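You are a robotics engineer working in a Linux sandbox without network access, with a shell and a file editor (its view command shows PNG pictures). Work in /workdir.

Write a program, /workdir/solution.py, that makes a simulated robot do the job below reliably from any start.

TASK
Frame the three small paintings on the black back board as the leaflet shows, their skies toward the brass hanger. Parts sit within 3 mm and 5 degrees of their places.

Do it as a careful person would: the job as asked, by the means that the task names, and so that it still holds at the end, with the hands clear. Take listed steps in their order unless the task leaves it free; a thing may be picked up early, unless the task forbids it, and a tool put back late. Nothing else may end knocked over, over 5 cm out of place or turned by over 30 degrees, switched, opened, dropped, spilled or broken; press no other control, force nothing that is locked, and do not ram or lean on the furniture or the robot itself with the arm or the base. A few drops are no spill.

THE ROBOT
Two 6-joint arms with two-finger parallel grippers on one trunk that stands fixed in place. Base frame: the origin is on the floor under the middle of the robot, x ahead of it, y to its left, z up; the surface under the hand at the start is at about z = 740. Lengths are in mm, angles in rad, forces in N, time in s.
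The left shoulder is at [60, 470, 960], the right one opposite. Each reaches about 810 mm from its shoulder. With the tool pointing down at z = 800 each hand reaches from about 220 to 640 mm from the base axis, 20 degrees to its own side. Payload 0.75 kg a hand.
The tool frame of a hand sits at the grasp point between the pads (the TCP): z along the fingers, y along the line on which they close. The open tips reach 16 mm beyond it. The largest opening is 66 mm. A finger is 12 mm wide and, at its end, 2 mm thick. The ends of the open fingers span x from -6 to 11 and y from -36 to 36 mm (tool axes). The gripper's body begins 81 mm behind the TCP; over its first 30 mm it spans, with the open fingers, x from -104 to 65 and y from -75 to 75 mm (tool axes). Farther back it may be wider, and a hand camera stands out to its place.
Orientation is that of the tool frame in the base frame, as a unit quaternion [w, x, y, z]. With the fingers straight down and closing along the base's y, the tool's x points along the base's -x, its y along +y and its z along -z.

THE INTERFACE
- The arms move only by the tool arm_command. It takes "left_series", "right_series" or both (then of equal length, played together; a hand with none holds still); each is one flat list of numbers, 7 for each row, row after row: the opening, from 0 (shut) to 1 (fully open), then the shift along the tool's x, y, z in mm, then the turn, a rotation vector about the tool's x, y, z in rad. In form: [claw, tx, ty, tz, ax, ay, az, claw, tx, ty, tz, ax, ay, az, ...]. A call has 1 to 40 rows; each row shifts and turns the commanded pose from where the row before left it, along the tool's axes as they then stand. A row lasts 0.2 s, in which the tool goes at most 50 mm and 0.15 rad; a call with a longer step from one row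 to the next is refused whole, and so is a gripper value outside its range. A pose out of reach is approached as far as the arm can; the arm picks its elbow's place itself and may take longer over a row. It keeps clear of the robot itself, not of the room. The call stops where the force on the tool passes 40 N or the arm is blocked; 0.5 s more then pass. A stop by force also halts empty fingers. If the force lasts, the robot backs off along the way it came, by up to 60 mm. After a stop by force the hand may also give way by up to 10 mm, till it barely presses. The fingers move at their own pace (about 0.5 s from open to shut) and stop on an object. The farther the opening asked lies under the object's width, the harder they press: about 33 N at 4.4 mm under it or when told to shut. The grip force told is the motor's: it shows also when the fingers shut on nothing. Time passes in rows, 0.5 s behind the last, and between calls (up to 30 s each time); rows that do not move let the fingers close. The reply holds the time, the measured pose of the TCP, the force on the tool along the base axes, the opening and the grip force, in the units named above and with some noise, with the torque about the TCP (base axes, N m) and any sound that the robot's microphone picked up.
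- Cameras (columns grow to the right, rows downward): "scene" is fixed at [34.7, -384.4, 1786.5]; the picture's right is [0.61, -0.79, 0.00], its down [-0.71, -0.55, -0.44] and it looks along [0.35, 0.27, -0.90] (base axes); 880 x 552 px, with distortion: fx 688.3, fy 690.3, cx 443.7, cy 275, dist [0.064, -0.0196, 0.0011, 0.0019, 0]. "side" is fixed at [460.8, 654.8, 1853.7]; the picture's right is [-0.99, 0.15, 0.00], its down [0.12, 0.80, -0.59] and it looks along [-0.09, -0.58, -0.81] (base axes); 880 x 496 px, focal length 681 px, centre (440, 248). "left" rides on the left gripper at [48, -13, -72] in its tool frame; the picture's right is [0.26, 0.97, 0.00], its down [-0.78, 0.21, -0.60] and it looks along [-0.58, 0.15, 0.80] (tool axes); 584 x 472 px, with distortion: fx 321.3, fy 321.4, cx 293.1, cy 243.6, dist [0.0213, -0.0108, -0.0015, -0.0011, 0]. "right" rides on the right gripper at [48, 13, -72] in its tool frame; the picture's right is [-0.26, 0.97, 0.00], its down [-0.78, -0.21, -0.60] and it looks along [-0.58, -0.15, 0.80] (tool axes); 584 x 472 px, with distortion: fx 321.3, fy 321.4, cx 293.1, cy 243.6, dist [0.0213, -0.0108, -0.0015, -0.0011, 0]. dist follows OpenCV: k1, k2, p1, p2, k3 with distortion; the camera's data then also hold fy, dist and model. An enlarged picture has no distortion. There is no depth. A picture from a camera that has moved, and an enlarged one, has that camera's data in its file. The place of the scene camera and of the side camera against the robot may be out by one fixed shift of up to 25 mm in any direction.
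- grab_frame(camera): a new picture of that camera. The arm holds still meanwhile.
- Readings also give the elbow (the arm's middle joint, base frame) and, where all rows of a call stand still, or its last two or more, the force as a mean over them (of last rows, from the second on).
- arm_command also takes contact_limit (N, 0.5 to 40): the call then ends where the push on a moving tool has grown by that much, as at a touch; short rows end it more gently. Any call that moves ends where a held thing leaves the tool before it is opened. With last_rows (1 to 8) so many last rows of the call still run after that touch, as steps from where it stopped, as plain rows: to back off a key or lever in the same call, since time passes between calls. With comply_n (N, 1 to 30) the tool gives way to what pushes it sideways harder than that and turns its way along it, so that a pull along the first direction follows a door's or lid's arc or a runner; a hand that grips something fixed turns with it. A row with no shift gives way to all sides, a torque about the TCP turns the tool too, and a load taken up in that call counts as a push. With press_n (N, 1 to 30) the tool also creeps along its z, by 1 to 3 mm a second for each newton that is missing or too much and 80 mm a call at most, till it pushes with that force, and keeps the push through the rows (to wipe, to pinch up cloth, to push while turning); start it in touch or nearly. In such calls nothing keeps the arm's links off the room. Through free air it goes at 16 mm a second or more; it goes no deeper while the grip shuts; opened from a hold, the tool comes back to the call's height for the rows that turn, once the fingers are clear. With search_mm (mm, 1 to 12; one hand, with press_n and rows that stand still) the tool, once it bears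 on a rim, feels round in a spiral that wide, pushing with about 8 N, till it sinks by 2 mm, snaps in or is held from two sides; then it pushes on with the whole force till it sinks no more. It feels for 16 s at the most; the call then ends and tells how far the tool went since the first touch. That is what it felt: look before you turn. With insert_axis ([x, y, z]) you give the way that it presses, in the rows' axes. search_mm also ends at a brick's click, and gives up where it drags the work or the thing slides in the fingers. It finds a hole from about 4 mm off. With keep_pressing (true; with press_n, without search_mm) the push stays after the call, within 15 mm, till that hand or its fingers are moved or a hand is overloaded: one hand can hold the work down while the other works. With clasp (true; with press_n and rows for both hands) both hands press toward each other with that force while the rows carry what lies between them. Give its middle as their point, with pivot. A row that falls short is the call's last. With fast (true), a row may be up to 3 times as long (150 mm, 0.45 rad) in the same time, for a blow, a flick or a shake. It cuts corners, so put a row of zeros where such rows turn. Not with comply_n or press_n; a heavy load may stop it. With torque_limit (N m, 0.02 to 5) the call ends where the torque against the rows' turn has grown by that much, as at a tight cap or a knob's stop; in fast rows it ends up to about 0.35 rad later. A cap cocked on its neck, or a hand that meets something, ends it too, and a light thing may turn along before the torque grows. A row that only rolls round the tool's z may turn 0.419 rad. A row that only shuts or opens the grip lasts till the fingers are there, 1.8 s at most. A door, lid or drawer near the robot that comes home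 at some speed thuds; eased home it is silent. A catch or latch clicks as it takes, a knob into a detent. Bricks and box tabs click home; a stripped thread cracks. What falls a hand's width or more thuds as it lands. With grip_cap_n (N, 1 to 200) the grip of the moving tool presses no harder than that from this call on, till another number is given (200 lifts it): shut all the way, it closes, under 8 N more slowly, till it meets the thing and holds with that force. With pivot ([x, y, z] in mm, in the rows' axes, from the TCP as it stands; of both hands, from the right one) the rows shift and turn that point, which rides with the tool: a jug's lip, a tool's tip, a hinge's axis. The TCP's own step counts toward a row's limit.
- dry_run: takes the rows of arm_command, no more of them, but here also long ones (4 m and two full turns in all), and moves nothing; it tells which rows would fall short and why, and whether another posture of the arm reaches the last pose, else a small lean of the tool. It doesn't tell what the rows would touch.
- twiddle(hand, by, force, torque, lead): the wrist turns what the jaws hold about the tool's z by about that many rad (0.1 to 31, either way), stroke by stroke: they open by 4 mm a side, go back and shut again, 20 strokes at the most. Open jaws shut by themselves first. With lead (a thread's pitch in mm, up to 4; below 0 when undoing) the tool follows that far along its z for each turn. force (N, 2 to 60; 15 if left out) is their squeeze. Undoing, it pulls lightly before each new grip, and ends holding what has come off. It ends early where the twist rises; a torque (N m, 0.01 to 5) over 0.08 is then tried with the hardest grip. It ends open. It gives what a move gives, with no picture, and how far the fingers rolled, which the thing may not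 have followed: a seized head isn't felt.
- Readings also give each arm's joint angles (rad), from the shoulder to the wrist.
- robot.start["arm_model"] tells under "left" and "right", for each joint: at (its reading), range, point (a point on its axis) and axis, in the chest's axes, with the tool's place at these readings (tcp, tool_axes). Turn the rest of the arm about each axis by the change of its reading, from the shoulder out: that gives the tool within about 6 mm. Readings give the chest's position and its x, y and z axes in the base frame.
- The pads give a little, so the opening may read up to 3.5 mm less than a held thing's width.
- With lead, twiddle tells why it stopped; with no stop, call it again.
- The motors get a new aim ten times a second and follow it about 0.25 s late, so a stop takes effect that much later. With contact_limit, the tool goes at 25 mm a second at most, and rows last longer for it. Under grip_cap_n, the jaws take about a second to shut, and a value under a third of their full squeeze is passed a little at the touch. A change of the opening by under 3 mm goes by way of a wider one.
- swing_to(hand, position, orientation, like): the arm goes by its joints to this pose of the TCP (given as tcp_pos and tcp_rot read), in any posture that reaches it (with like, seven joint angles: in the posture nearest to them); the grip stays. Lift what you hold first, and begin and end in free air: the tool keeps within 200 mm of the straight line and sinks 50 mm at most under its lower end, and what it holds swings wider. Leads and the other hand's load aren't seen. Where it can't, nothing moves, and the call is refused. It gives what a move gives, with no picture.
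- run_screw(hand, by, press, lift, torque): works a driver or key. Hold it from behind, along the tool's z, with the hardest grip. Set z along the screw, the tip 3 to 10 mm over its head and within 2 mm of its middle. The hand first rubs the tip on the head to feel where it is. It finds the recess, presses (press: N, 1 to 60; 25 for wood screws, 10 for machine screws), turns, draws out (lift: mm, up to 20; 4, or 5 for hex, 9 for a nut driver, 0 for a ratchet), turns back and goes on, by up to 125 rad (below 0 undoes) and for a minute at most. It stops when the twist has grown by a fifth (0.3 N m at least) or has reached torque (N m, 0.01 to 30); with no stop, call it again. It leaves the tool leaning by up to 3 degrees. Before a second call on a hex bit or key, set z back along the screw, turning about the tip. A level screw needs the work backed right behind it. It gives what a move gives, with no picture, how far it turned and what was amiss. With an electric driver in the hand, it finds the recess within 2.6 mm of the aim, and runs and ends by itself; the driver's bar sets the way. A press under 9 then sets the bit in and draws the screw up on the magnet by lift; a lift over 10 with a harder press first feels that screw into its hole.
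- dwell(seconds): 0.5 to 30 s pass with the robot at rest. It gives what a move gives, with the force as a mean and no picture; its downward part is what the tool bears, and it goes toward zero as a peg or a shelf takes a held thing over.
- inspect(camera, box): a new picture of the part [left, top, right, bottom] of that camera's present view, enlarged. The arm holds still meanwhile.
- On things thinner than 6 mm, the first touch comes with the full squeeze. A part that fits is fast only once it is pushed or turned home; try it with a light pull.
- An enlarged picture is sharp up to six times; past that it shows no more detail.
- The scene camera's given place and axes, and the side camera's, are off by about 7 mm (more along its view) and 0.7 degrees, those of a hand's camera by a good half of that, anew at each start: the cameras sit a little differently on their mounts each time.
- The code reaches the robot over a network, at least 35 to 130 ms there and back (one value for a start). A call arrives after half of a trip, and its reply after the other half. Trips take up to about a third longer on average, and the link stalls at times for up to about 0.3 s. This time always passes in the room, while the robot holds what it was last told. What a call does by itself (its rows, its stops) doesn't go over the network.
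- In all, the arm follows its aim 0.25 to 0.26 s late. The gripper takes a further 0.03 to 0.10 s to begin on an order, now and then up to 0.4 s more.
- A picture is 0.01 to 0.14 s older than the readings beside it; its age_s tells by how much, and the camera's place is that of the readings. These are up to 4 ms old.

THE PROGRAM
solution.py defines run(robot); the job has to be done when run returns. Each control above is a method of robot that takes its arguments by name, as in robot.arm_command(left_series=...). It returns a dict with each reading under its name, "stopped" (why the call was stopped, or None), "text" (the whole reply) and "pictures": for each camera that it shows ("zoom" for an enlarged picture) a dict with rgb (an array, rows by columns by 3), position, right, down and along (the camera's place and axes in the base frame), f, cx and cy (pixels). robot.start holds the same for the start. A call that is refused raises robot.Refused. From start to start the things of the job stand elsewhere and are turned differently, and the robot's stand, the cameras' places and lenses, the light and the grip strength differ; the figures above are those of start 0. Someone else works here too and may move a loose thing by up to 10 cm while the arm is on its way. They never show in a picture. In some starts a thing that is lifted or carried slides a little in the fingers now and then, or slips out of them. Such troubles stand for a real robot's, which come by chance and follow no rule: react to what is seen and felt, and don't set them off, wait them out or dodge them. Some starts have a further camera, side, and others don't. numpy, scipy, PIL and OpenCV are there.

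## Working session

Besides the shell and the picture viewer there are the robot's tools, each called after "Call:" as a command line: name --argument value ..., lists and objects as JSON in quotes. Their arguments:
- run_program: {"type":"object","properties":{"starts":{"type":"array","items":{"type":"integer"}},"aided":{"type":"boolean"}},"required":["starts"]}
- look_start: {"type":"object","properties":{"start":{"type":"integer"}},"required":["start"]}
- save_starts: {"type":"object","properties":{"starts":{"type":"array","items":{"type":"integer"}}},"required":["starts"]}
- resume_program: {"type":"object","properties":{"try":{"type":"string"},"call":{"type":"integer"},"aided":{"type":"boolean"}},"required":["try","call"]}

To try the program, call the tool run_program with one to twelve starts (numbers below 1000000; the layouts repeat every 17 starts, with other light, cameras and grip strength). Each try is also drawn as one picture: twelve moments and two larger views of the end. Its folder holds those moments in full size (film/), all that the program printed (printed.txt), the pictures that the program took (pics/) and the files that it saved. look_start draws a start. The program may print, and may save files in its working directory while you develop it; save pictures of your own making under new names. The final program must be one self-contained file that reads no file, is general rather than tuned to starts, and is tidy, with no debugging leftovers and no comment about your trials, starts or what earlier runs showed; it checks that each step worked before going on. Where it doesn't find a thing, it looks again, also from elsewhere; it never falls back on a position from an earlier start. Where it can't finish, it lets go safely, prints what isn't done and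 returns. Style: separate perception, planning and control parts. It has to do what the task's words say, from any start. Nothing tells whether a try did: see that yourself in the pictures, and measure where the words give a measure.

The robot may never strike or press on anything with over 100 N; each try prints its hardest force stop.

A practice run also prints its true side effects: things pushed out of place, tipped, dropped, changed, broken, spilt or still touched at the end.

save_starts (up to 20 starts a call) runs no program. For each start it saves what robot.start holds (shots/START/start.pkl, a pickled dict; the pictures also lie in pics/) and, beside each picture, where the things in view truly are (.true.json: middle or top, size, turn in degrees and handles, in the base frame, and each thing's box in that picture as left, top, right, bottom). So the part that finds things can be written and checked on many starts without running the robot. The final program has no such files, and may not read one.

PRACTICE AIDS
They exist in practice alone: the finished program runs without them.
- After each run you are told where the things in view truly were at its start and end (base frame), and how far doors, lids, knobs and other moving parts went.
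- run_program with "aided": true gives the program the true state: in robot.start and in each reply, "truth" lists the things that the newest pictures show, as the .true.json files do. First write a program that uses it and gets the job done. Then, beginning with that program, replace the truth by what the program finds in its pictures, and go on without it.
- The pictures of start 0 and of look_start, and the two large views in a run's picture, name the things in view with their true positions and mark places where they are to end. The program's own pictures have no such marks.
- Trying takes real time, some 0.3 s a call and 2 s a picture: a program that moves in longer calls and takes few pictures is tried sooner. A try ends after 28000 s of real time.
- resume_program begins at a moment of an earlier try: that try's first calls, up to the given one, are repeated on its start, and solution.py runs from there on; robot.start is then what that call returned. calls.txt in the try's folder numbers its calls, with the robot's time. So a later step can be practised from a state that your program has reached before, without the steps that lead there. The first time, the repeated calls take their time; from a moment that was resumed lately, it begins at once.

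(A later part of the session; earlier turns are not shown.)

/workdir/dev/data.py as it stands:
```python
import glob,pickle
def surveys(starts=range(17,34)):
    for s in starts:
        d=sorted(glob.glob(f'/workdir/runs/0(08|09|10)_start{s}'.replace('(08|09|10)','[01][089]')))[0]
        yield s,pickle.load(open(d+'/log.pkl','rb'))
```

```bash
cd /workdir && cat src/50_plan.py
```

```text
# ======================================================================================================
# Planning
# ======================================================================================================

REACH = 594.0
PLATFORM_FRONT, PLATFORM_TOP = 178.0, 844.0
FINGERS_DOWN = np.diag([-1.0, 1, -1])
FINGER_END = np.array([(-2.4, 0, FINGER_TIP), (7.6, 0, FINGER_TIP)])
FINGER_ROOM = ((-10, 10, 6), (2, 10, 6), (14, 10, 6), (-6, 3, 13), (11, 3, 13))
HAND_OUTLINE = np.array([(x, sign * y, z) for sign in (1, -1) for x, y, z in (
    (-108, 26, -81), (-108, 26, -130), (-35, 72, -81), (35, 72, -81), (68, 34, -60), (0, 50, -200))], float)
TRANSFER_COST = 3.0
DEAD_END = 3 * TRANSFER_COST


class Grasps:
    """Ways to take a thing across its width: tool poses in the thing's frame, and what each one costs."""

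    def __init__(self, width, centres, offsets, tip_height, leans=(0, 10, 18, 25, 31)):
        self.width, self.opening = width, min(66.0, width + 16)
        tools, costs = [], []
        signed = sorted({sign * lean for lean in leans for sign in (1, -1)})
        for centre, offset, lean, flip in itertools.product(centres, offsets, deg(signed), (0, np.pi)):
            turn = rot("z", flip) @ FINGERS_DOWN @ rot("y", lean)
            middle = turn @ (2.6, 0, 9.0)
            tools.append(centre @ pose((offset - middle[0], 0, tip_height - (FINGER_END @ turn[2]).min()), turn))
            costs.append(2.0 * (lean / deg(30)) ** 2 + 0.4 * abs(lean) / deg(30) + 0.8 * (offset / max(offsets)) ** 2)
        self.tools, self.costs = np.array(tools), np.array(costs)


GRASPS = {kind: Grasps(54, [np.eye(4)], (-22, -11, 0, 11, 22), 4.5) for kind in PAINTINGS}
GRASPS[LONG] = Grasps(22, [np.eye(4)], (-44, -22, 0, 22, 44), 4.5, (0, 10, 18, 25))
GRASPS[SHORT] = Grasps(22, [np.eye(4)], (-30, -15, 0, 15, 30), 4.5, (0, 10, 18, 25))
GRASPS[BOARD] = Grasps(39.3, [place for _, place in STEPS[0]], (-24, 0, 24), 0.5, (0, 12, 22, 30))


def outline_of(kind, spacing=24.0):
    """Points around a kind's foot."""
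    corners = corners_of(kind)
    sides = [np.linspace(a, b, int(np.ceil(np.linalg.norm(b - a) / spacing)), endpoint=False)
             for a, b in zip(corners, np.roll(corners, -1, 0))]
    if kind is BOARD:
        sides.append([(-14, kind.bounds[1], 0), (14, kind.bounds[1], 0)])
    return np.concatenate(sides)


def gap_between(kind, poses, other_kind, other_pose):
    """The distance between the feet of a kind at many poses and another at one pose; zero if they overlap."""
    relative = inverse(other_pose) @ poses
    return np.minimum(box_distance(apply(relative, outline_of(kind)), other_kind.half).min(-1),
                      box_distance(apply(inverse(relative), outline_of(other_kind)), kind.half).min(-1))


def distance_between(start, end):
    return np.linalg.norm(end[..., :2, 3] - start[..., :2, 3], axis=-1)


def turn_between(start, end):
    return wrap(yaw_of(end) - yaw_of(start))


def blend(start, end, share):
    """Level poses part of the way from start to end."""
    place = start[..., :3, 3] + share * (end[..., :3, 3] - start[..., :3, 3])
    return pose(place, rot("z", yaw_of(start) + share * turn_between(start, end)))


def within_reach(side, tool, reach=REACH - 6):
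    """The pose, drawn level toward the shoulder as far as the arm needs."""
    wrist = wrist_of(side, tool)
    excess = 1 - np.sqrt(reach ** 2 - wrist[2] ** 2) / np.hypot(*wrist[:2])
    return pose(-max(excess, 0) * wrist * (1, 1, 0)) @ tool


def nearer_side(at):
    return "left" if at[1, 3] > 0 else "right"


def facing_away(side, point, lean, turn=0.0):
    """The axes of a tool at a point, with its camera toward the shoulder; a negative lean points it outward."""
    away = np.arctan2(*(np.asarray(point)[:2] - SHOULDER[side][:2])[::-1])
    return rot("z", away + turn) @ FINGERS_DOWN @ rot("y", lean)


def gaze(side, point, distance, lean=0.0, turn=0.0):
    """A tool pose from which the hand's camera sees a point of the table."""
    axes = facing_away(side, point, lean, turn)
    sight = CAMERA_MOUNT[side][:3, 3] + distance * rot("y", -deg(20))[:, 2]
    return within_reach(side, pose((point[0], point[1], TABLE) - axes @ sight, axes), 570)


def eased(count):
    return (1 - np.cos(np.pi * np.arange(1, count + 1) / count)) / 2


def path_between(side, start, end, pace=22.0):
    """Tool poses from start to end, with the wrist on a straight line and the hand turning about the vertical."""
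    turn = turn_between(*(tool @ pose(rotation=FINGERS_DOWN) for tool in (start, end)))
    wrists = [wrist_of(side, tool) + SHOULDER[side] for tool in (start, end)]
    length, paths = np.linalg.norm(wrists[1] - wrists[0]), []
    for angle in (turn, turn - np.copysign(2 * np.pi, turn)):
        rest = Rotation.from_matrix((rot("z", angle) @ start[:3, :3]).T @ end[:3, :3]).as_rotvec()
        shares = eased(int(np.ceil(max(length / pace, np.hypot(angle, np.linalg.norm(rest)) / 0.07, 1.5))))
        turns = rot("z", shares * angle) @ start[:3, :3] @ Rotation.from_rotvec(shares[:, None] * rest).as_matrix()
        paths.append(pose(wrists[0] + shares[:, None] * (wrists[1] - wrists[0]) + HAND * turns[:, :, 2], turns))
    return min(paths, key=lambda path: np.abs(np.diff(joints_for(side, np.r_[start[None], path])[:, 5])).max())


class Move:
    """Bring a thing to a place on the board or to a spot on the table, with one hand and one grasp.

    The grasp is the tool's pose in the thing's frame, and the width is what the fingers close on.
    A width of zero means that the shut fingers press on the thing and draw it along.
    """

    def __init__(self, cost, thing, side, grasp, width, place=None, spot=None):
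        self.cost, self.thing, self.side, self.grasp, self.width = cost, thing, side, grasp, width
        self.place, self.spot = place, spot


def best_grasp(cost, thing, costs, **goal):
    """The move with the cheapest of the costs, which are given for each hand and grasp."""
    grasps, (side, index) = GRASPS[thing.kind], np.unravel_index(costs.argmin(), costs.shape)
    return Move(cost, thing, SIDES[side], grasps.tools[index], grasps.width, **goal)


def cheapest(moves):
    return min((move for move in moves if move and np.isfinite(move.cost)), key=lambda move: move.cost, default=None)


class Planner:
    """Chooses where the board is to lie, and which hand brings each part there in what way."""

    def __init__(self, world, table):
        self.world, self.table = world, table
        self.penalty = {thing: np.zeros((2, len(GRASPS[thing.kind].costs))) for thing in world.things}
        self.blocked = []

    # ----- what a pose costs -----

    def crowding(self, points):
        """How far sets of points reach into the robot's platform or into unknown things."""
        platform = np.minimum(PLATFORM_FRONT + 8 - points[..., 0], PLATFORM_TOP + 8 - points[..., 2])
        return np.maximum(platform, self.table.intrusion(points)).max(-1)

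    def strain(self, side, tools, margin=0.0):
        """The cost of having the tool at these poses; inf where it can't be, with a margin for errors."""
        stretch = np.linalg.norm(wrist_of(side, tools), axis=-1) + margin
        cost = np.full(stretch.shape, np.inf)
        near = (stretch < REACH) & (stretch > 230)
        crowding = self.crowding(apply(tools[near], HAND_OUTLINE))
        usable = (np.abs(joints_for(side, tools[near])[:, 5]) < 2.85 - margin / 100) & (crowding < 25)
        cost[near] = np.where(usable, (np.maximum(stretch[near] - 555, 0) / 36) ** 2 + crowding / 5, np.inf)
        return cost

    def strains(self, kind, poses, margin=0.0):
        """The strain for each pose of a thing, each hand and each grasp."""
        tools = poses[..., None, :, :] @ GRASPS[kind].tools
        return np.stack([self.strain(side, tools, margin) for side in SIDES], -2)

    @staticmethod
    def grasp_distances(kind, grasp):
        relative = inverse(grasp) @ GRASPS[kind].tools
        return np.linalg.norm(relative[:, :3, 3], axis=1) + 60 * Rotation.from_matrix(relative[:, :3, :3]).magnitude()

    def distrust(self, move):
        """Make a grasp that has failed, and those like it, dearer."""
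        distances = self.grasp_distances(move.thing.kind, move.grasp)
        self.penalty[move.thing][SIDES.index(move.side)] += 0.8 * np.exp(-distances / 25)

    def pick_costs(self, thing):
        """The cost of taking a thing where it lies, for each hand and grasp. A held thing keeps its grasp."""
        world, grasps = self.world, GRASPS[thing.kind]
        if thing.holder:
            cost = np.full(self.penalty[thing].shape, np.inf)
            cost[SIDES.index(thing.holder), self.grasp_distances(thing.kind, inverse(world.in_hand(thing))).argmin()] = 0
            return cost
        at = world.pose_of(thing)
        cost = grasps.costs + self.penalty[thing] + self.strains(thing.kind, at)
        if thing is not world.board:
            points = apply(at @ grasps.tools, [(x, sign * (grasps.opening / 2 + y), z)
                                               for sign in (1, -1) for x, y, z in FINGER_ROOM])
            cost += np.clip(world.heights(points, thing) - points[..., 2], 0, 3).max(1)
        return cost

    def route(self, side, start, end, load=np.zeros((0, 3))):
        """Tool poses from start to end; the hand turns where it and its load (points in its frame) have room."""
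        wrists = [wrist_of(side, tool) + SHOULDER[side] for tool in (start, end)]
        routes = [path_between(side, start, end)]
        for x, share in itertools.product((300, 360, 420, 480), (0, 0.5, 1)):
            y = (1 - share) * wrists[0][1] + share * wrists[1][1]
            stops = [within_reach(side, pose((x - wrist[0], y - wrist[1], 0)) @ tool)
                     for tool, wrist in zip((start, end), wrists)]
            routes.append(np.concatenate([path_between(side, a, b) for a, b in zip([start] + stops, stops + [end])]))
        points = np.r_[HAND_OUTLINE, load]
        points = np.concatenate([points + shift for shift in ((12, 12, 0), (12, -12, 0), (-12, 12, 0), (-12, -12, 0))])
        return min(routes, key=lambda path: len(path) + 5 * self.crowding(apply(path, points)).max()
                   + 1000 * max(np.abs(joints_for(side, path)[:, 5]).max() - 2.9, 0))

    # ----- the table and the board -----

    def neighbours(self, thing):
        return [other for other in self.world.things if other is not thing and other.loose]

    def open_places(self):
        """For each of the leaflet's steps, the kinds and places that are still empty."""
        steps = [[(kind, place) for kind, place in step if not any(place is part.place for part in self.world.seated)]
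                 for step in STEPS]
        return [step for step in steps if step]

    def places_for(self, kind):
        return [place for step in self.open_places() for wanted, place in step if wanted is kind]

    def spots(self, kind, spacing, turns):
        """Level poses at which a kind lies wholly on the free table."""
        x, y, yaw = np.meshgrid(np.arange(240, 640, spacing), np.arange(-560, 400, spacing),
                                np.arange(turns) * 2 * np.pi / turns)
        poses = flat_pose(x.ravel(), y.ravel(), TABLE, yaw.ravel())
        return poses[self.table.room(apply(poses, outline_of(kind))).min(-1) > (10 if kind is BOARD else 22)]

    def meets(self, thing, ends, other):
        """Whether a thing, slid to each of these poses, would run into another one or end close to it."""
        start, at = self.world.pose_of(thing), self.world.pose_of(other)
        gaps = [gap_between(thing.kind, blend(start, ends, share), other.kind, at) for share in np.linspace(0.2, 1, 5)]
        return (np.min(gaps, 0) < 8) | (gaps[-1] < 16)

    def handover_cost(self, kind, boards):
        """For each pose of the board, the cost of the best spot beside it that both hands reach."""
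        spots = self.spots(kind, 25, 16)
        spots = spots[(np.abs(spots[:, 1, 3]) < 200) & (yaw_of(spots) > -0.1) & (yaw_of(spots) < 3)]
        costs = (self.strains(kind, spots, 6) + GRASPS[kind].costs).min(-1).sum(-1)
        best = np.full(len(boards), np.inf)
        for index in np.argsort(costs)[:min(np.isfinite(costs).sum(), 400)]:
            unsettled = np.flatnonzero(np.isinf(best))
            best[unsettled[gap_between(BOARD, boards[unsettled], kind, spots[index]) > 30]] = costs[index]
        return best

    def fetch_cost(self, part, put, handover):
        """The cost of bringing a part to a place, in one go or by way of the table, for each pose of the board."""
        pick = self.pick_costs(part)
        first = pick.min(-1)
        if np.isinf(first.min()):
            first[SIDES.index(nearer_side(self.world.pose_of(part)))] = TRANSFER_COST
        first = np.minimum(first, first.min() + handover[:, None])
        relayed = TRANSFER_COST + 1 + (first + (put + GRASPS[part.kind].costs).min(-1)).min(-1)
        return np.minimum((pick + put).min((-1, -2)), relayed)

    def job_cost(self, boards, margin):
        """For each pose of the board, the cost of bringing all missing parts."""
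        total = np.zeros(len(boards))
        for kind in filter(self.places_for, (*PAINTINGS, LONG, SHORT)):
            puts = [self.strains(kind, boards @ place, margin) for place in self.places_for(kind)]
            handover = np.minimum(self.handover_cost(kind, boards), 4 * TRANSFER_COST)
            parts = [part for part in self.world.parts if part.kind is kind and part.place is None]
            total += np.min([sum(self.fetch_cost(part, put, handover) if part.known else put.min((-1, -2))
                                 for part, put in zip(order, puts)) for order in itertools.permutations(parts)], 0)
        return total

    def board_move(self, forced=False):
        """The drag that makes the rest of the job cheapest; None if the board lies well enough and none is forced."""
        world, board = self.world, self.world.board
        start, ends = world.pose_of(board), self.spots(BOARD, 20, 24)
        ends = ends[(distance_between(start, ends) < 260) & (np.abs(turn_between(start, ends)) < deg(100))]
        drags = self.strains(BOARD, start) + GRASPS[BOARD].costs + self.penalty[board] + self.strains(BOARD, ends, 4)
        drags += self.strains(BOARD, blend(start, ends, 0.5)) / 9
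        cost = TRANSFER_COST + 0.6 * drags.min((-1, -2))
        cost += distance_between(start, ends) / 150 + np.abs(turn_between(start, ends)) / deg(90)
        for part in self.neighbours(board):
            cost += (TRANSFER_COST + 1) * self.meets(board, ends, part)
        usable = np.flatnonzero((cost < 18) & (distance_between(start, ends) > 15))
        if len(usable) == 0:
            return None
        cost = cost[usable] + self.job_cost(ends[usable], 8)
        if not cost.min() < (np.inf if forced else self.job_cost(start[None], 0)[0]):
            return None
        best = usable[cost.argmin()]
        move = best_grasp(cost.min(), board, drags[best], spot=ends[best])
        for part in world.seated:
            if part.kind in PAINTINGS and abs(part.place[0, 3] - move.grasp[0, 3]) < 1:
                move.grasp, move.width = raised(move.grasp, 4), GRASPS[part.kind].width
        return move

    # ----- the parts -----

    def lay_aside(self, part, board, dead_end=np.inf):
        """The move to a free spot from which the part can best reach its place on a board at this pose.

        A spot from which it can't go there in one move costs as much more as the dead end says.
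        """
        world, kind = self.world, part.kind
        start, at, spots = world.pose_of(world.board), world.pose_of(part), self.spots(kind, 25, 16)
        taken = [(other.kind, world.pose_of(other)) for other in self.neighbours(part)] + self.blocked
        for other_kind, other in taken + [(BOARD, blend(start, board, share)) for share in (0.33, 0.67, 1)]:
            spots = spots[gap_between(kind, spots, other_kind, other) > 24]
        if len(spots) == 0:
            return None
        there = self.strains(kind, spots, 6)
        first, second = self.pick_costs(part) + there, there + GRASPS[kind].costs
        put = np.min([self.strains(kind, board @ place) for place in self.places_for(kind)], 0)
        onward = np.minimum((second + put).min((-1, -2)), second.min((-1, -2)) + dead_end)
        cost = first.min((-1, -2)) + onward + distance_between(at, spots) / 500 + np.abs(turn_between(at, spots)) / 8
        best = cost.argmin()
        return cheapest([best_grasp(2 * TRANSFER_COST + cost[best], part, first[best], spot=spots[best])])

    def pull(self, part):
        """The move that draws a part, which is too far away to be taken, toward the nearer shoulder."""
        at = self.world.pose_of(part)
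        side = nearer_side(at)
        toward = apply(inverse(at), SHOULDER[side])
        along = np.clip(90 * toward[0] / np.hypot(*toward[:2]), -0.45 * part.kind.half[0], 0.45 * part.kind.half[0])
        touch = apply(at, (along, 0, part.kind.height))
        for lean in deg(np.arange(-15, -41, -5)):
            axes = facing_away(side, touch, lean)
            tool = pose(touch - axes @ FINGER_END[1], axes)
            if self.strain(side, tool[None], 12)[0] < 2:
                break
        else:
            return None
        heading = np.arctan2(*(SHOULDER[side] - touch)[1::-1]) + deg(np.arange(-60, 61, 15))
        shifts = pose(np.concatenate([length * np.c_[np.cos(heading), np.sin(heading), 0 * heading]
                                      for length in range(50, 171, 20)]))
        ends = shifts @ flattened(at, TABLE)
        cost = (self.strains(part.kind, ends, 20) + GRASPS[part.kind].costs).min((-1, -2))
        cost += self.strain(side, shifts @ tool) + distance_between(at, ends) / 100
        cost += np.maximum(15 - self.table.room(apply(ends, outline_of(part.kind))).min(-1), 0)
        for other in self.neighbours(part):
            cost += 4 * self.meets(part, ends, other)
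        best = cost.argmin()
        return cheapest([Move(3 * TRANSFER_COST + cost[best], part, side, inverse(at) @ tool, 0, spot=ends[best])])

    def part_move(self, parts):
        """The cheapest move of one of these parts toward a place of the leaflet's present step, or None."""
        world = self.world
        board, moves = world.pose_of(world.board), []
        for part, (kind, place) in itertools.product(parts, self.open_places()[0]):
            if part.kind is kind:
                direct = TRANSFER_COST + self.pick_costs(part) + self.strains(kind, board @ place)
                direct -= TRANSFER_COST * (world.misfit(part, place) < 40)
                moves.append(best_grasp(direct.min(), part, direct, place=place))
        if all(move.cost > 2 * TRANSFER_COST for move in moves):
            for part in parts:
                moves.append(self.lay_aside(part, board) if self.pick_costs(part).min() < np.inf else self.pull(part))
        return cheapest(moves)

    def next_move(self):
        """What to do next, or None if nothing helps. A part that lies on other things comes first."""
        world = self.world
        for part in sorted(filter(world.perched, world.parts), key=lambda part: -world.pose_of(part)[2, 3]):
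            move = self.part_move([part]) or self.lay_aside(part, world.pose_of(world.board), DEAD_END)
            if move:
                return move
        due = [part for part in world.parts if part.loose and part.kind in dict(self.open_places()[0])]
        if not due:
            return None
        move = None if world.seated else self.board_move()
        move = move or self.part_move(due) or self.board_move(forced=True)
        if move and move.thing is world.board:
            in_the_way = [part for part in self.neighbours(world.board) if self.meets(world.board, move.spot, part)]
            return next(filter(None, (self.lay_aside(part, move.spot, DEAD_END) for part in in_the_way)), move)
        return move
```

```bash
cd /workdir && cat src/60_control.py src/70_job.py
```

```text
# ======================================================================================================
# Control
# ======================================================================================================

FULL_OPENING = 66.0
SAG = np.array([0.0, 0.011, -0.006, 0.0, 0.004, 0.0])
PLAY = np.array([0.004, 0.015, 0.007, 0.005, 0.005, 0.005])
STIFFNESS = np.array([185e3, 185e3, 185e3, 30e3, 30e3, 10e3])
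LEVER = np.array([500.0, 500, 300, 200, 200, 100])
ROW_STEP = np.repeat((27.0, 0.08, 0.13), (3, 3, 6))
DAMPING = 0.15
TOUCH_LAG = 8.0


class Trouble(Exception):
    """A step did not go as planned; the things have to be looked at again."""


class Arm:
    """Moves one arm to true poses. Each joint trails its aim by a play that friction causes; the aim leads by it.

    The lag is how far a slow descent has fallen behind its aim: the arm is soft, so a touch shows as lag.
    """

    def __init__(self, robot, world, side):
        self.robot, self.world, self.side = robot, world, side
        self.claw, self.lag = 1.0, 0.0
        self.take_in(robot.start)
        self.aim = self.joints - SAG

    @property
    def tool(self):
        return self.world.tool(self.side)

    @property
    def joints(self):
        return self.world.read_joints[self.side]

    @property
    def opening(self):
        return self.world.opening[self.side]

    def take_in(self, reading):
        self.world.note_reading(self.side, joints_in(reading, self.side), reading[self.side + "_gripper_width"])

    def send(self, aims):
        """Command a series of joint aims. A stop raises Trouble."""
        path = [self.aim]
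        for aim in aims:
            step = np.r_[difference(forward(self.side, path[-1]), forward(self.side, aim)), aim - path[-1]]
            path += list(np.linspace(path[-1], aim, int(np.abs(step / ROW_STEP).max()) + 2)[1:])
        for first in range(0, len(path) - 1, 40):
            piece = path[first:first + 41]
            tools = [forward(self.side, joints) for joints in piece]
            rows = np.ravel([[self.claw, *difference(a, b)] for a, b in zip(tools, tools[1:])])
            reply = self.robot.arm_command(**{self.side + "_series": rows.tolist()})
            self.take_in(reply)
            self.aim = self.joints if reply["stopped"] else piece[-1]
            if reply["stopped"]:
                raise Trouble(f"the {self.side} arm was stopped: {reply['stopped']}")

    def follow(self, tools, free=True):
        """Go through true tool poses. A long move in free air also shows where the aim stands."""
        start = last = self.joints
        lead, aims = np.clip(self.aim + SAG - start, -PLAY, PLAY), []
        for goal in self.world.joints_to_read(self.side, np.asarray(tools)):
            moving = np.abs(goal - last) * LEVER > 0.3
            lead, last = np.where(moving, np.copysign(PLAY, goal - last), lead), np.where(moving, goal, last)
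            aims.append(last - SAG + lead)
        self.lag = 0.0
        self.send(aims)
        if free:
            miss, slack = self.joints - last, np.where(np.abs(last - start) > 0.05, 0.0, PLAY)
            self.aim = self.aim + 0.7 * (miss - np.clip(miss, -slack, slack))

    def travel(self, tool):
        self.follow(path_between(self.side, self.tool, tool))

    def rise(self, height, pace=22.0):
        self.follow(path_between(self.side, self.tool, within_reach(self.side, raised(self.tool, height), REACH + 6), pace))

    def nudge(self, shift, turn):
        """Move the aim by a small shift and turn along the base's axes; a stretched arm rather tilts its hand."""
        back, weights = self.tool[:3, :3].T, np.repeat((3.0, 100.0), 3)
        slope = tool_jacobian(self.side, self.joints + self.world.value["joints", self.side])
        step = np.linalg.lstsq(np.r_[weights[:, None] * slope, np.diag(DAMPING * LEVER)],
                               np.r_[weights * np.r_[back @ shift, back @ turn], np.zeros(6)], rcond=None)[0]
        self.send([self.aim + step / 2, self.aim + step])

    def creep(self, goal, held=np.eye(4), tolerance=1.0, reach=40.0, steps=30):
        """Bring a frame that rides with the tool down to a goal in small steps, mending its sideways miss on the way.

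        Turns are weighed by how far they move a point at the reach. Returns False if something stops the descent.
        """
        for _ in range(steps):
            at = self.tool @ held
            shift, turn = goal[:3, 3] - at[:3, 3], goal[:3, :3] @ difference(at, goal)[3:]
            turn *= reach * np.abs(turn) > tolerance * np.array([2.0, 2.0, 1.0])
            sideways = np.hypot(*shift[:2])
            aligned = sideways < tolerance and not turn[2]
            if shift[2] > -1 or aligned and self.lag > TOUCH_LAG - 0.5:
                break
            drop = np.clip(min(0.5 - shift[2], TOUCH_LAG - self.lag), 0, 2.5 if aligned else 1.0)
            self.nudge(np.r_[shift[:2] * min(0.7, 1.5 / sideways), -drop], np.clip(0.8 * turn, -0.02, 0.02))
            self.lag = max(self.lag + drop + (self.tool @ held)[2, 3] - at[2, 3], 0)
        return (self.tool @ held)[2, 3] < goal[2, 3] + 1

    def push(self, force):
        """Lead the joints so far that the tool bears down with about this force."""
        down = self.tool[:3, :3].T @ (0, 0, -force)
        extra = tool_jacobian(self.side, self.joints)[:3].T @ down / STIFFNESS
        lead = np.clip(self.aim + SAG - self.joints, -PLAY, PLAY)
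        self.send([self.joints - SAG + np.where(np.abs(extra) > 0.3 * PLAY, np.copysign(PLAY, extra), lead) + extra])

    def relax(self):
        """Take back any push: aim where the arm is."""
        self.send([self.joints - SAG])

    def set_opening(self, opening):
        """Choose the opening that the next move brings with it."""
        self.claw = float(np.clip(opening / FULL_OPENING, 0, 1))

    def grip(self, opening):
        self.set_opening(opening)
        self.send([self.aim] * 2)

    def swing(self, joints):
        """Go by the joints to a posture in free air."""
        count = int(np.ceil(np.abs(joints - self.joints).max() / 0.06)) + 1
        self.send(self.aim + eased(count)[:, None] * (joints - SAG - self.aim))

# ======================================================================================================
# The job
# ======================================================================================================

PARKED = np.array([-1.05, -0.43, 1.99, 0.0, 1.58, 0.0])
CARRY_HEIGHT = 55.0
IN_HAND = spread((0.6, 1.0, 0.6), (1.0, 0.4, 1.0))
GRIP_WIDTHS = (spread(0.3, 0.3), spread((5, 1, 3), (1, 5, 1)), spread((14, 1.5, 7), (2, 12, 2)))
SEARCH_POINTS = ((380, 250), (560, 250), (380, 0), (560, 0), (380, -250), (560, -250), (380, -500), (560, -500))
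FEELING_OFFSETS = ((0, 0), (2, 0), (-2, 0), (0, 1.5), (0, -1.5))
MOST_SETBACKS = 24
MOST_STEPS = 80


class Job:
    def __init__(self, robot):
        self.robot, self.world = robot, World()
        self.arms = {side: Arm(robot, self.world, side) for side in SIDES}
        self.eyes = Eyes(robot, self.world)
        self.planner, self.move, self.calibrated, self.setbacks = None, None, set(), 0
        self.survey_due, self.search_due, self.handled = True, True, False

    # ----- moving about -----

    def go(self, side, tool):
        """Travel above the things: first up if need be, then by a clear route."""
        arm = self.arms[side]
        if arm.tool[2, 3] < TABLE + 100:
            arm.rise(TABLE + 115 - arm.tool[2, 3])
        arm.follow(self.planner.route(side, arm.tool, tool))

    def park(self, side):
        arm = self.arms[side]
        if np.abs(arm.joints - PARKED).max() > 0.1:
            if arm.tool[2, 3] < TABLE + 200:
                self.go(side, gaze(side, (min(arm.tool[0, 3], 450), arm.tool[1, 3]), 340))
            arm.set_opening(FULL_OPENING)
            arm.swing(PARKED)

    def make_room_for(self, side):
        self.park(SIDES[1 - SIDES.index(side)])

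    # ----- looking -----

    def survey(self):
        """With the arms out of the way, check all things in the fixed cameras and look for those that are lost."""
        world, eyes = self.world, self.eyes
        for side in SIDES:
            self.park(side)
        picture = eyes.take("scene")
        eyes.review(picture)
        for name in eyes.fixed[1:]:
            if world.lost:
                eyes.seek(eyes.take(name))
        if self.planner is None:
            known = [(thing.kind, world.pose_of(thing)) for thing in world.things if thing.known]
            if not known:
                raise Trouble("nothing was found on the table")
            self.planner = Planner(world, TableMap(picture, world.camera(picture), known))
        self.planner.blocked.clear()
        self.survey_due, self.search_due, self.handled = False, True, False

    def search(self):
        """Look for lost things with the hands' cameras, from over the table."""
        for point in SEARCH_POINTS:
            if self.world.lost:
                side = nearer_side(pose((*point, 0)))
                self.make_room_for(side)
                self.go(side, gaze(side, point, 330, -0.2))
                self.eyes.seek(self.eyes.take(side), area_around(point, 180))
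        self.search_due = False

    def calibrate(self, side):
        """Learn an arm's joint errors from a few looks at the board and its surroundings."""
        world, eyes = self.world, self.eyes
        middle = world.pose_of(world.board)[:3, 3]
        self.make_room_for(side)
        for look, view in enumerate(((330, -0.2, 0), (270, -0.1, 0.5), (270, -0.3, -0.5))):
            self.arms[side].travel(gaze(side, middle, *view))
            picture = eyes.take(side)
            eyes.calibrate(picture)
            if not (look and eyes.track(picture, world.board) or eyes.find(picture, world.board, area_around(middle, 140))):
                raise Trouble("the board is not where it was seen")
            self.track_others(picture, world.board)
        self.calibrated.add(side)

    def track_others(self, picture, but):
        for thing in self.world.things:
            if thing.loose and thing is not but and self.eyes.in_view(picture, thing) > 0.8:
                self.eyes.track(picture, thing, [spread(0.7, 0.5)])

    def look_at(self, side, thing, needed=True):
        """Refine a thing's pose from the hand. Raises Trouble if it has moved by much, or is needed and not seen."""
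        before, picture = self.world.pose_of(thing), self.eyes.take(side)
        if not self.eyes.track(picture, thing) and needed:
            raise Trouble(f"the {thing.kind.name} is not where it was seen")
        step = difference(before, self.world.pose_of(thing))
        if np.linalg.norm(step[:3]) > 20 or np.linalg.norm(step[3:]) > deg(10):
            raise Trouble(f"the {thing.kind.name} has moved")
        return picture

    def check_grip(self, part, picture):
        if not self.eyes.track(picture, part, GRIP_WIDTHS):
            raise Trouble(f"the {part.kind.name} is not in the hand as it was")

    def sits(self, move):
        """Look from above whether a part sits at its place."""
        world, arm = self.world, self.arms[move.side]
        arm.set_opening(FULL_OPENING)
        view = within_reach(move.side, raised(world.pose_of(world.board) @ move.place @ move.grasp, 90))
        if distance_between(arm.tool, view) < 30:
            arm.travel(view)
        else:
            self.go(move.side, view)
        move.thing.place = move.place
        return self.eyes.check_seat(self.look_at(move.side, world.board, needed=False), move.thing)

    # ----- handling -----

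    def opening_for(self, move):
        """The opening around a thing: narrower on the board, where other parts stand close by."""
        on_board = self.world.pose_of(move.thing)[2, 3] > TABLE + 5
        return min(move.width + (10 if on_board and move.width < 30 else 16), FULL_OPENING)

    def reach_for(self, move):
        """Bring the open fingers down around a thing, looking at it on the way."""
        world, arm, thing = self.world, self.arms[move.side], move.thing
        arm.set_opening(FULL_OPENING)
        self.go(move.side, within_reach(move.side, raised(world.pose_of(thing) @ move.grasp, 120)))
        self.track_others(self.look_at(move.side, thing), thing)
        arm.travel(raised(world.pose_of(thing) @ move.grasp, 40))
        self.look_at(move.side, thing)
        arm.set_opening(self.opening_for(move))
        grasp, self.handled = world.pose_of(thing) @ move.grasp, True
        arm.travel(raised(grasp, 24))
        arm.creep(raised(grasp, 1), tolerance=2.0)
        if arm.tool[2, 3] > grasp[2, 3] + 5:
            raise Trouble(f"the fingers did not get down around the {thing.kind.name}")

    def close_on(self, move):
        arm = self.arms[move.side]
        arm.grip(0)
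        if not -4 < arm.opening - move.width < 2:
            raise Trouble(f"the fingers did not close on the {move.thing.kind.name}")

    def take(self, move):
        world, arm, part = self.world, self.arms[move.side], move.thing
        self.reach_for(move)
        self.close_on(move)
        held = inverse(arm.tool) @ world.pose_of(part)
        square = Rotation.from_rotvec(np.cross(held[:3, 1], (0, np.sign(held[1, 1]), 0))).as_matrix()
        world.hold(part, move.side, pose(held[:3, 3] * (1, 0, 1), square @ held[:3, :3]), IN_HAND)
        self.check_grip(part, self.eyes.take(move.side))

    def tool_for(self, part, at):
        return within_reach(part.holder, at @ inverse(self.world.in_hand(part)), REACH + 6)

    def carry(self, part, at):
        """Lift a held part and bring it, level, over a pose."""
        arm = self.arms[part.holder]
        arm.travel(self.tool_for(part, flattened(self.world.pose_of(part), TABLE + CARRY_HEIGHT)))
        goal = self.tool_for(part, flattened(at, TABLE + CARRY_HEIGHT))
        arm.follow(self.planner.route(part.holder, arm.tool, goal, apply(self.world.in_hand(part), outline_of(part.kind))))

    def let_go(self, move):
        world, arm = self.world, self.arms[move.side]
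        arm.relax()
        world.lay(move.thing, world.pose_of(move.thing), spread(1.5, 1.5))
        arm.grip(self.opening_for(move))
        arm.rise(30, pace=2.5)

    def lay_down(self, move):
        """Lower a held part onto its spot of the table."""
        world, arm, part = self.world, self.arms[move.side], move.thing
        self.carry(part, move.spot)
        self.eyes.track(self.eyes.take(move.side), part, GRIP_WIDTHS)
        arm.travel(self.tool_for(part, raised(move.spot, 14)))
        arm.creep(raised(move.spot, -1), world.in_hand(part), 5.0, 200)
        if world.pose_of(part)[2, 3] > TABLE + 7 and len(self.planner.blocked) < 3:
            self.planner.blocked.append((part.kind, move.spot))
            raise Trouble(f"something lies where the {part.kind.name} was to be laid")
        self.let_go(move)
        world.lay(part, flattened(world.pose_of(part), TABLE), LIES_FLAT)

    def insert(self, move):
        """Lower a held part over its block or pins, feeling about if it lands on them."""
        world, arm, part = self.world, self.arms[move.side], move.thing
        is_painting = part.kind in PAINTINGS
        rim, reach = (BLOCK_TOP if is_painting else PIN_TOP) - SLAB, 85 if part.kind is LONG else 45

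        def place_at(x, y, height):
            return world.pose_of(world.board) @ move.place @ pose((x, y, height))

        def look(needed=False):
            self.check_grip(part, self.look_at(move.side, world.board, needed))

        def height():
            return apply(inverse(place_at(0, 0, 0)) @ world.pose_of(part), corners_of(part.kind))[:, 2].max()

        view = place_at(0, 0 if is_painting else 36, 70)
        self.carry(part, view)
        for attempt in range(3):
            arm.travel(self.tool_for(part, view))
            look(needed=True)
            arm.travel(self.tool_for(part, place_at(0, 0, 35)))
            arm.travel(self.tool_for(part, place_at(0, 0, rim + 16)))
            look()
            arm.creep(place_at(0, 0, rim + 6), world.in_hand(part), 1.2, reach)
            look()
            if height() > rim + 14:
                raise Trouble(f"something is in the way of the {part.kind.name}")
            for x, y in FEELING_OFFSETS:
                arm.creep(place_at(x, y, 0), world.in_hand(part), 0.9, reach, 10 if x or y else 24)
                if height() < rim - 2:
                    break
            trace("down", 1, difference(place_at(0, 0, 0), world.pose_of(part)))
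            arm.push(4)
            look()
            trace("push", round(height(), 1), difference(place_at(0, 0, 0), world.pose_of(part)))
            if height() < rim - 2:
                return
            arm.rise(30)
        raise Trouble(f"the {part.kind.name} does not go into its place")

    def fit_in(self, move):
        if self.world.misfit(move.thing, move.place) < 12 and self.sits(move):
            return
        self.take(move)
        self.insert(move)
        self.let_go(move)
        if not self.sits(move):
            raise Trouble(f"the {move.thing.kind.name} does not sit at its place")

    def slide(self, move, grasp):
        """Move the hand as if it slid a thing over the table to its spot."""
        start = self.world.pose_of(move.thing)
        count = int((distance_between(start, move.spot) + 150 * abs(turn_between(start, move.spot))) / 10) + 2
        self.arms[move.side].follow([blend(start, move.spot, share) @ grasp for share in eased(count)], free=False)
        self.arms[move.side].relax()

    def drag_board(self, move):
        world, arm, board = self.world, self.arms[move.side], self.world.board
        self.reach_for(move)
        arm.push(1.5)
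        self.close_on(move)
        grasp = inverse(world.pose_of(board)) @ arm.tool
        self.slide(move, grasp)
        world.lay(board, flattened(arm.tool @ inverse(grasp), TABLE), LIES_FLAT + spread((2.5, 2.5, 0), (0, 0, 2.5)))
        arm.grip(self.opening_for(move))
        arm.rise(100)
        self.look_at(move.side, board)

    def pull(self, move):
        """Draw a part nearer with the shut fingers pressed on its top."""
        world, arm, part = self.world, self.arms[move.side], move.thing
        arm.set_opening(FULL_OPENING)
        self.go(move.side, gaze(move.side, world.pose_of(part)[:3, 3], 240, -0.35))
        self.look_at(move.side, part)
        arm.set_opening(0)
        touch = world.pose_of(part) @ move.grasp
        self.go(move.side, within_reach(move.side, raised(touch, 45), REACH))
        arm.travel(raised(touch, 8))
        arm.creep(raised(touch, -6), tolerance=4.0, reach=0)
        self.slide(move, raised(move.grasp, -8))
        arm.rise(60)
        part.known, self.survey_due = False, True

    # ----- the course of the job -----

    def do(self, move):
        self.make_room_for(move.side)
        if move.thing is self.world.board:
            self.drag_board(move)
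        elif move.width == 0:
            self.pull(move)
        elif move.place is None:
            self.take(move)
            self.lay_down(move)
        else:
            self.fit_in(move)

    def free_hands(self):
        """After a setback: lay down what is still held, and take the fingers off what they touch."""
        world, move = self.world, self.move
        arm, thing = self.arms[move.side], move.thing
        if thing.holder and arm.opening > move.width - 8:
            move = self.planner.lay_aside(thing, world.pose_of(world.board), DEAD_END)
            self.lay_down(move or Move(0, thing, thing.holder, None, self.move.width,
                                       spot=flattened(world.pose_of(thing), TABLE)))
        elif thing.holder:
            world.lay(thing, flattened(world.pose_of(thing), TABLE), LIES_FLAT)
            thing.known = False
        elif move.width and arm.opening > move.width - 8:
            arm.grip(max(self.opening_for(move), min(arm.opening + 6, FULL_OPENING)))
        self.move = None

    def step(self):
        """Do the next thing that is due. Returns False once nothing more can be done."""
        world = self.world
        if self.move:
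            self.free_hands()
        elif self.survey_due or self.handled and not self.planner.open_places():
            self.survey()
        elif world.board.known and len(self.calibrated) < len(SIDES):
            self.calibrate(next(side for side in SIDES if side not in self.calibrated))
        elif world.lost and self.search_due:
            self.search()
        else:
            self.move = self.planner.next_move() if world.board.known and self.planner.open_places() else None
            if not self.move:
                self.survey_due = self.handled
                return self.survey_due
            self.do(self.move)
            self.move = None
        return True

    def attempt(self, action):
        """Run an action. After a setback the things are looked at again, and the grasp that failed is distrusted."""
        try:
            return action()
        except (Trouble, self.robot.Refused) as trouble:
            print(f"Setback: {trouble}.")
            self.setbacks, self.survey_due = self.setbacks + 1, True
            if self.move:
                self.planner.distrust(self.move)
            return True

    def run(self):
        for _ in range(MOST_STEPS):
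            if self.setbacks >= MOST_SETBACKS or not self.attempt(self.step):
                break
        for _ in range(4):
            if self.move:
                self.attempt(self.free_hands)
        for side in SIDES:
            self.attempt(lambda: self.park(side))
        missing = [part.kind.name + ("" if part.known else " (not found)") for part in self.world.parts
                   if part.place is None]
        print("Not done, these parts are not in place: " + ", ".join(missing) if missing else "The triptych is framed.")


def run(robot):
    Job(robot).run()
```

```bash
cd /workdir && cat dev/debug.py dev/lib.py dev/lg.sh dev/build.py; ls dev runs
```

```text
# ---------------- development only ----------------
import pickle, time, traceback
np.set_printoptions(precision=2, suppress=True, linewidth=220)
_CAP = 1100; MOST_SETBACKS = 8
_LOG = open("log.txt", "w"); _STATE = {"call": 0, "pic": 0, "truth": [], "t": 0}
def trace(*a):
    if a and a[0] in ("down", "push"): a = (a[0], a[1], a[2] * [1, 1, 1, 57.3, 57.3, 57.3])
    print(f"[{_STATE['call']}]", *a, file=_LOG, flush=True)
class _Robot:
    def __init__(s, r): s.r = r; s.start = r.start; s.Refused = r.Refused; _STATE["truth"] = r.start.get("truth", [])
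    def __getattr__(s, n):
        def f(**k):
            if _STATE["call"] > _CAP: raise RuntimeError("call cap")
            _STATE["call"] += 1; rep = getattr(s.r, n)(**k)
            if rep.get("stopped"): trace("STOPPED", rep["stopped"], rep["text"][:300])
            elif n == "arm_command" and not rep["text"].startswith("t:"): trace("TEXT", rep["text"].split("\nt:")[0][:200])
            if "truth" in rep and rep.get("pictures"): _STATE["truth"] = rep["truth"]
            if rep.get("pictures"): _STATE["pic"] += 1
            return rep
        return f
def _truth(thing, at):
    best = None
    for tr in _STATE["truth"]:
        n = tr["name"].replace(" frame", "")
        if n != thing.kind.name: continue
        T = flat_pose(*tr["centre"][:2], tr["foot_top_z"][0], deg(tr["yaw"]))
        T = T @ pose((0, -13, 0)) if thing.kind is BOARD else T @ flat_pose(0, 0, 0, deg(90)) if thing.kind in PAINTINGS else T
        d = difference(T, at) * [1, 1, 1, 57.3, 57.3, 57.3]
        if best is None or np.linalg.norm(d[:3]) < np.linalg.norm(best[:3]): best = d
    return "" if best is None else f"err {best.round(1)}"
_fit, _accept, _follow, _do, _cal = Eyes.fit, Eyes.accept, Arm.follow, Job.do, Eyes.calibrate
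_SNAPS = {}
def _snap(eyes, picture):
    w = eyes.world; places = [p for step in STEPS for _, p in step]
    _SNAPS[_STATE["call"]] = dict(k=getattr(picture, "k", _STATE["pic"]), name=picture.name, gains=dict(eyes.gains), value=list(w.value.values()), cov=np.float32(w.covariance), joints=dict(w.read_joints), opening=dict(w.opening), truth=_STATE["truth"],
        things=[(t.known, t.holder, None if t.place is None else [p is t.place for p in places].index(True)) for t in w.things])
_prep = Eyes.prepare
def _dprep(s, picture):
    picture.k = _STATE["pic"]; picture = _prep(s, picture); _snap(s, picture); return picture
Eyes.prepare = _dprep
def _dfit(s, picture, thing, at, cov):
    if not hasattr(picture, "fits"): picture.fits = []; picture.call = _STATE["call"]; _snap(s, picture)
    f = _fit(s, picture, thing, at, cov)
    picture.fits.append(f)
    trace(f"  fit {picture.name} {thing.kind.name[:5]}{'*' if thing.holder else ''} sup {f.support:.2f} wk {f.weakest:.2f} n {f.count:.0f} lk {f.likeness:.2f} v {f.in_view:.2f} d", difference(at, f.at) * [1, 1, 1, 57.3, 57.3, 57.3])
    im = picture.raw[:, :, ::-1].copy()
    for g in picture.fits:
        if g.samples is None: continue
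        e = g.samples
        for p, a in zip(picture.distort(e.pixels + e.normal * (e.found * e.agrees)[:, None]), e.agrees):
            cv2.circle(im, tuple(int(v) for v in np.rint((p - 0.5) * 16)), 18, (0, 255, 0) if a else (0, 0, 255), -1, cv2.LINE_AA, 4)
    cv2.imwrite(f"fit_{picture.call:03d}.jpg", im)
    return f
def _daccept(s, picture, thing, fit):
    m = s.world.surprise(picture, thing, fit); _accept(s, picture, thing, fit)
    r = s.world.rows[thing]
    trace(f"     surprise {m:.0f} sd", np.sqrt(np.diag(s.world.covariance[r, r])) * [1, 1, 1, 57.3, 57.3, 57.3], _truth(thing, s.world.pose_of(thing)))
def _dfollow(s, tools, free=True):
    q0 = s.joints; _follow(s, tools, free); T = np.asarray(tools)[-1]; g = s.world.joints_to_read(s.side, T)
    trace(f"  mv {s.side[0]} n{len(tools)} to", T[:3, 3].round(), "miss", (s.tool - T)[:3, 3].round(1), "dq", np.round(1000 * (g - q0)).astype(int), "e", np.round(1000 * (s.joints - g), 1))
_creep, _nudge = Arm.creep, Arm.nudge
def _dcreep(s, goal, held=np.eye(4), *a, **k):
    hist = []
    def note():
        e = difference(goal, s.tool @ held); v = goal[:3, :3] @ e[:3] if goal[2, 2] < 0.99 else e[:3]
        hist.append(f"{v[0]:.1f},{v[1]:.1f},{v[2]:.1f}/{1000 * e[5]:.0f}")
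    def nudge(a, b): _nudge(s, a, b); note()
    note(); s.nudge = nudge
    try: ok = _creep(s, goal, held, *a, **k)
    finally: del s.nudge
    trace("  creep", ok, len(hist) - 1, "z", goal[2, 3].round(), " ".join(hist)); return ok
Arm.creep = _dcreep
def _ddo(s, mv):
    trace("MOVE", mv.thing.kind.name, mv.side, f"lean {np.degrees(np.arcsin(mv.grasp[2, 0])):.0f} off {mv.grasp[0, 3]:.0f} cost {mv.cost:.1f}", "place" if mv.spot is None else (mv.spot[:2, 3], np.degrees(yaw_of(mv.spot)).round()))
    _do(s, mv)
def _dcal(s, picture):
    ok = _cal(s, picture); trace("  mount", picture.name, ok, difference(CAMERA_MOUNT[picture.name], s.world.value[picture.name]) * [1, 1, 1, 57.3, 57.3, 57.3], "joints", np.round(1000 * s.world.value["joints", picture.name])); return ok
_seat = Eyes.check_seat
def _dseat(s, picture, part):
    wanted = s.world.expect(picture, s.world.board)[0] @ part.place
    ok = _seat(s, picture, part); f = picture.fits[-1]
    trace("  SEAT", picture.name, part.kind.name, ok, "shift %.1f" % (f.apparent_shift(wanted) if f.samples is not None else -1)); return ok
Eyes.check_seat = _dseat
_print = print
def print(*a, **k):
    if "file" in k: return _print(*a, **k)
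    trace("PRINT", *a); _print(f"[{_STATE['call']}]", str(a[0])[:70])
Eyes.fit, Eyes.accept, Arm.follow, Job.do, Eyes.calibrate = _dfit, _daccept, _dfollow, _ddo, _dcal
_run = run
def run(robot):
    t0 = time.time()
    try: _run(_Robot(robot))
    except Exception:
        trace(traceback.format_exc()); print(traceback.format_exc()[-70:])
    pickle.dump(_SNAPS, open("snaps.pkl", "wb"))
    trace("real time", time.time() - t0, "cpu", time.process_time())
import sys,glob,pickle,time; sys.path.insert(0,'/workdir/dev')
for _f in sorted(glob.glob('/workdir/src/*.py')): exec(compile(open(_f).read(),_f,'exec'))
from data import *
np.set_printoptions(precision=2,suppress=True,linewidth=200)
_s=open('/workdir/dev/geo.py').read(); exec(_s[_s.index('def draw('):_s.index('MOUNTS=')])
def truth_of(tr):
    n=tr['name']; k=BOARD if 'back' in n else LONG if 'long' in n else SHORT if 'short f' in n else {p.name:p for p in PAINTINGS}.get(n)
    if k is None: return None,None
    T=flat_pose(*tr['centre'][:2],tr['foot_top_z'][0],deg(tr['yaw']))
    return k,(T@pose((0,-13,0)) if k is BOARD else T@flat_pose(0,0,0,deg(90)) if k in PAINTINGS else T)
KINDS=(BOARD,FOREST,LAKE,FIELD,LONG,SHORT)
exec(_s[_s.index('def sample_params('):])
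import json
def load_pic(path,name=None):
    d=json.load(open(path[:-4]+'.json')); d=d.get('camera',d)
    d['rgb']=cv2.imread(path)[:,:,::-1]; return Picture(name or path.split('_')[-1][:-4],d)
def run_dir(n): return glob.glob(f'/workdir/runs/{n}_*')[0] if '_' not in str(n) else f'/workdir/runs/{n}'
_SN={}
def snaps(run):
    if run not in _SN: _SN[run]=pickle.load(open(run_dir(run)+'/snaps.pkl','rb'))
    return _SN[run]
def replay(run,call):
    d=run_dir(run); sn=snaps(run)[call]; w=World(); places=[p for step in STEPS for _,p in step]
    for k,v in zip(list(w.value),sn['value']): w.value[k]=v
    w.covariance=np.float64(sn['cov']); w.read_joints=dict(sn['joints']); w.opening=dict(sn['opening'])
    for t,(k,h,p) in zip(w.things,sn['things']): t.known,t.holder,t.place=k,h,None if p is None else places[p]
    e=Eyes.__new__(Eyes); e.world=w; e.gains=dict(sn['gains']); e.close_up=lambda p,*a:p
    f=[x for x in sorted(glob.glob(d+'/pics/*.png'),key=lambda x:int(x.split('/')[-1].split('_')[0])) if '/000_' not in x][sn['k']-1]
    p=load_pic(f,sn['name']); p.balance(e.gains[p.name]); return e,w,p
#!/bin/bash
# lg.sh RUNFOLDER FROM [TO]
awk -F'[][]' -v a=$2 -v b=${3:-99999} '$2+0>=a && $2+0<=b' /workdir/runs/$1*/log.txt | sed -e 's/  */ /g' -e 's/\[ /[/g' | cut -c1-${W:-200}
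import glob,sys
s=''.join(open(f).read() for f in sorted(glob.glob('/workdir/src/*.py')))
for extra in sys.argv[1:]: s+=open('/workdir/dev/'+extra+'.py').read()
open('/workdir/solution.py','w').write(s); compile(s,'solution.py','exec'); print(len(s.splitlines()),'lines')
import os,runpy; os.makedirs('/tmp/chk',exist_ok=True); os.chdir('/tmp/chk'); assert 'run' in runpy.run_path('/workdir/solution.py')
dev:
a.txt
b.txt
base0.py
build.py
data.py
debug.py
e1.py
e2.py
e3.py
e4.py
exp1.py
g0.py
g1.py
g10.py
g2.pkl
g2.py
g3.py
g4.pkl
g4.py
g5.py
g6.pkl
g6.py
g7.pkl
g7.py
g8.py
g9.py
geo.py
k0.py
k1.py
lay.pkl
lg.sh
lib.py
mont.py
p0.py
p1.py
p2.py
p3.pkl
p3.py
p4.py
p5.py
p6.py
p7.py
r1.py
reach0.py
s1.py
t1.py
t2.py
t3.py
t4.py
t5.py
t6.py
t7.py
t8.py
util.py

runs:
002_start13
003_start0
004_start0
005_start0
006_start0
007_start0
007_start12
007_start15
008_start17
009_start18
009_start19
009_start20
009_start21
009_start22
009_start23
009_start24
009_start25
009_start26
009_start27
009_start28
009_start29
010_start30
010_start31
010_start32
010_start33
011_start17
012_start17
013_start17
014_start17
015_start17
016_start18
017_start18
018_start18
019_start17
020_start17
021_start19
021_start31
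022_start19
022_start31
023_start34
023_start35
023_start36
023_start37
024_start38
024_start39
024_start40
024_start41
024_start53
```

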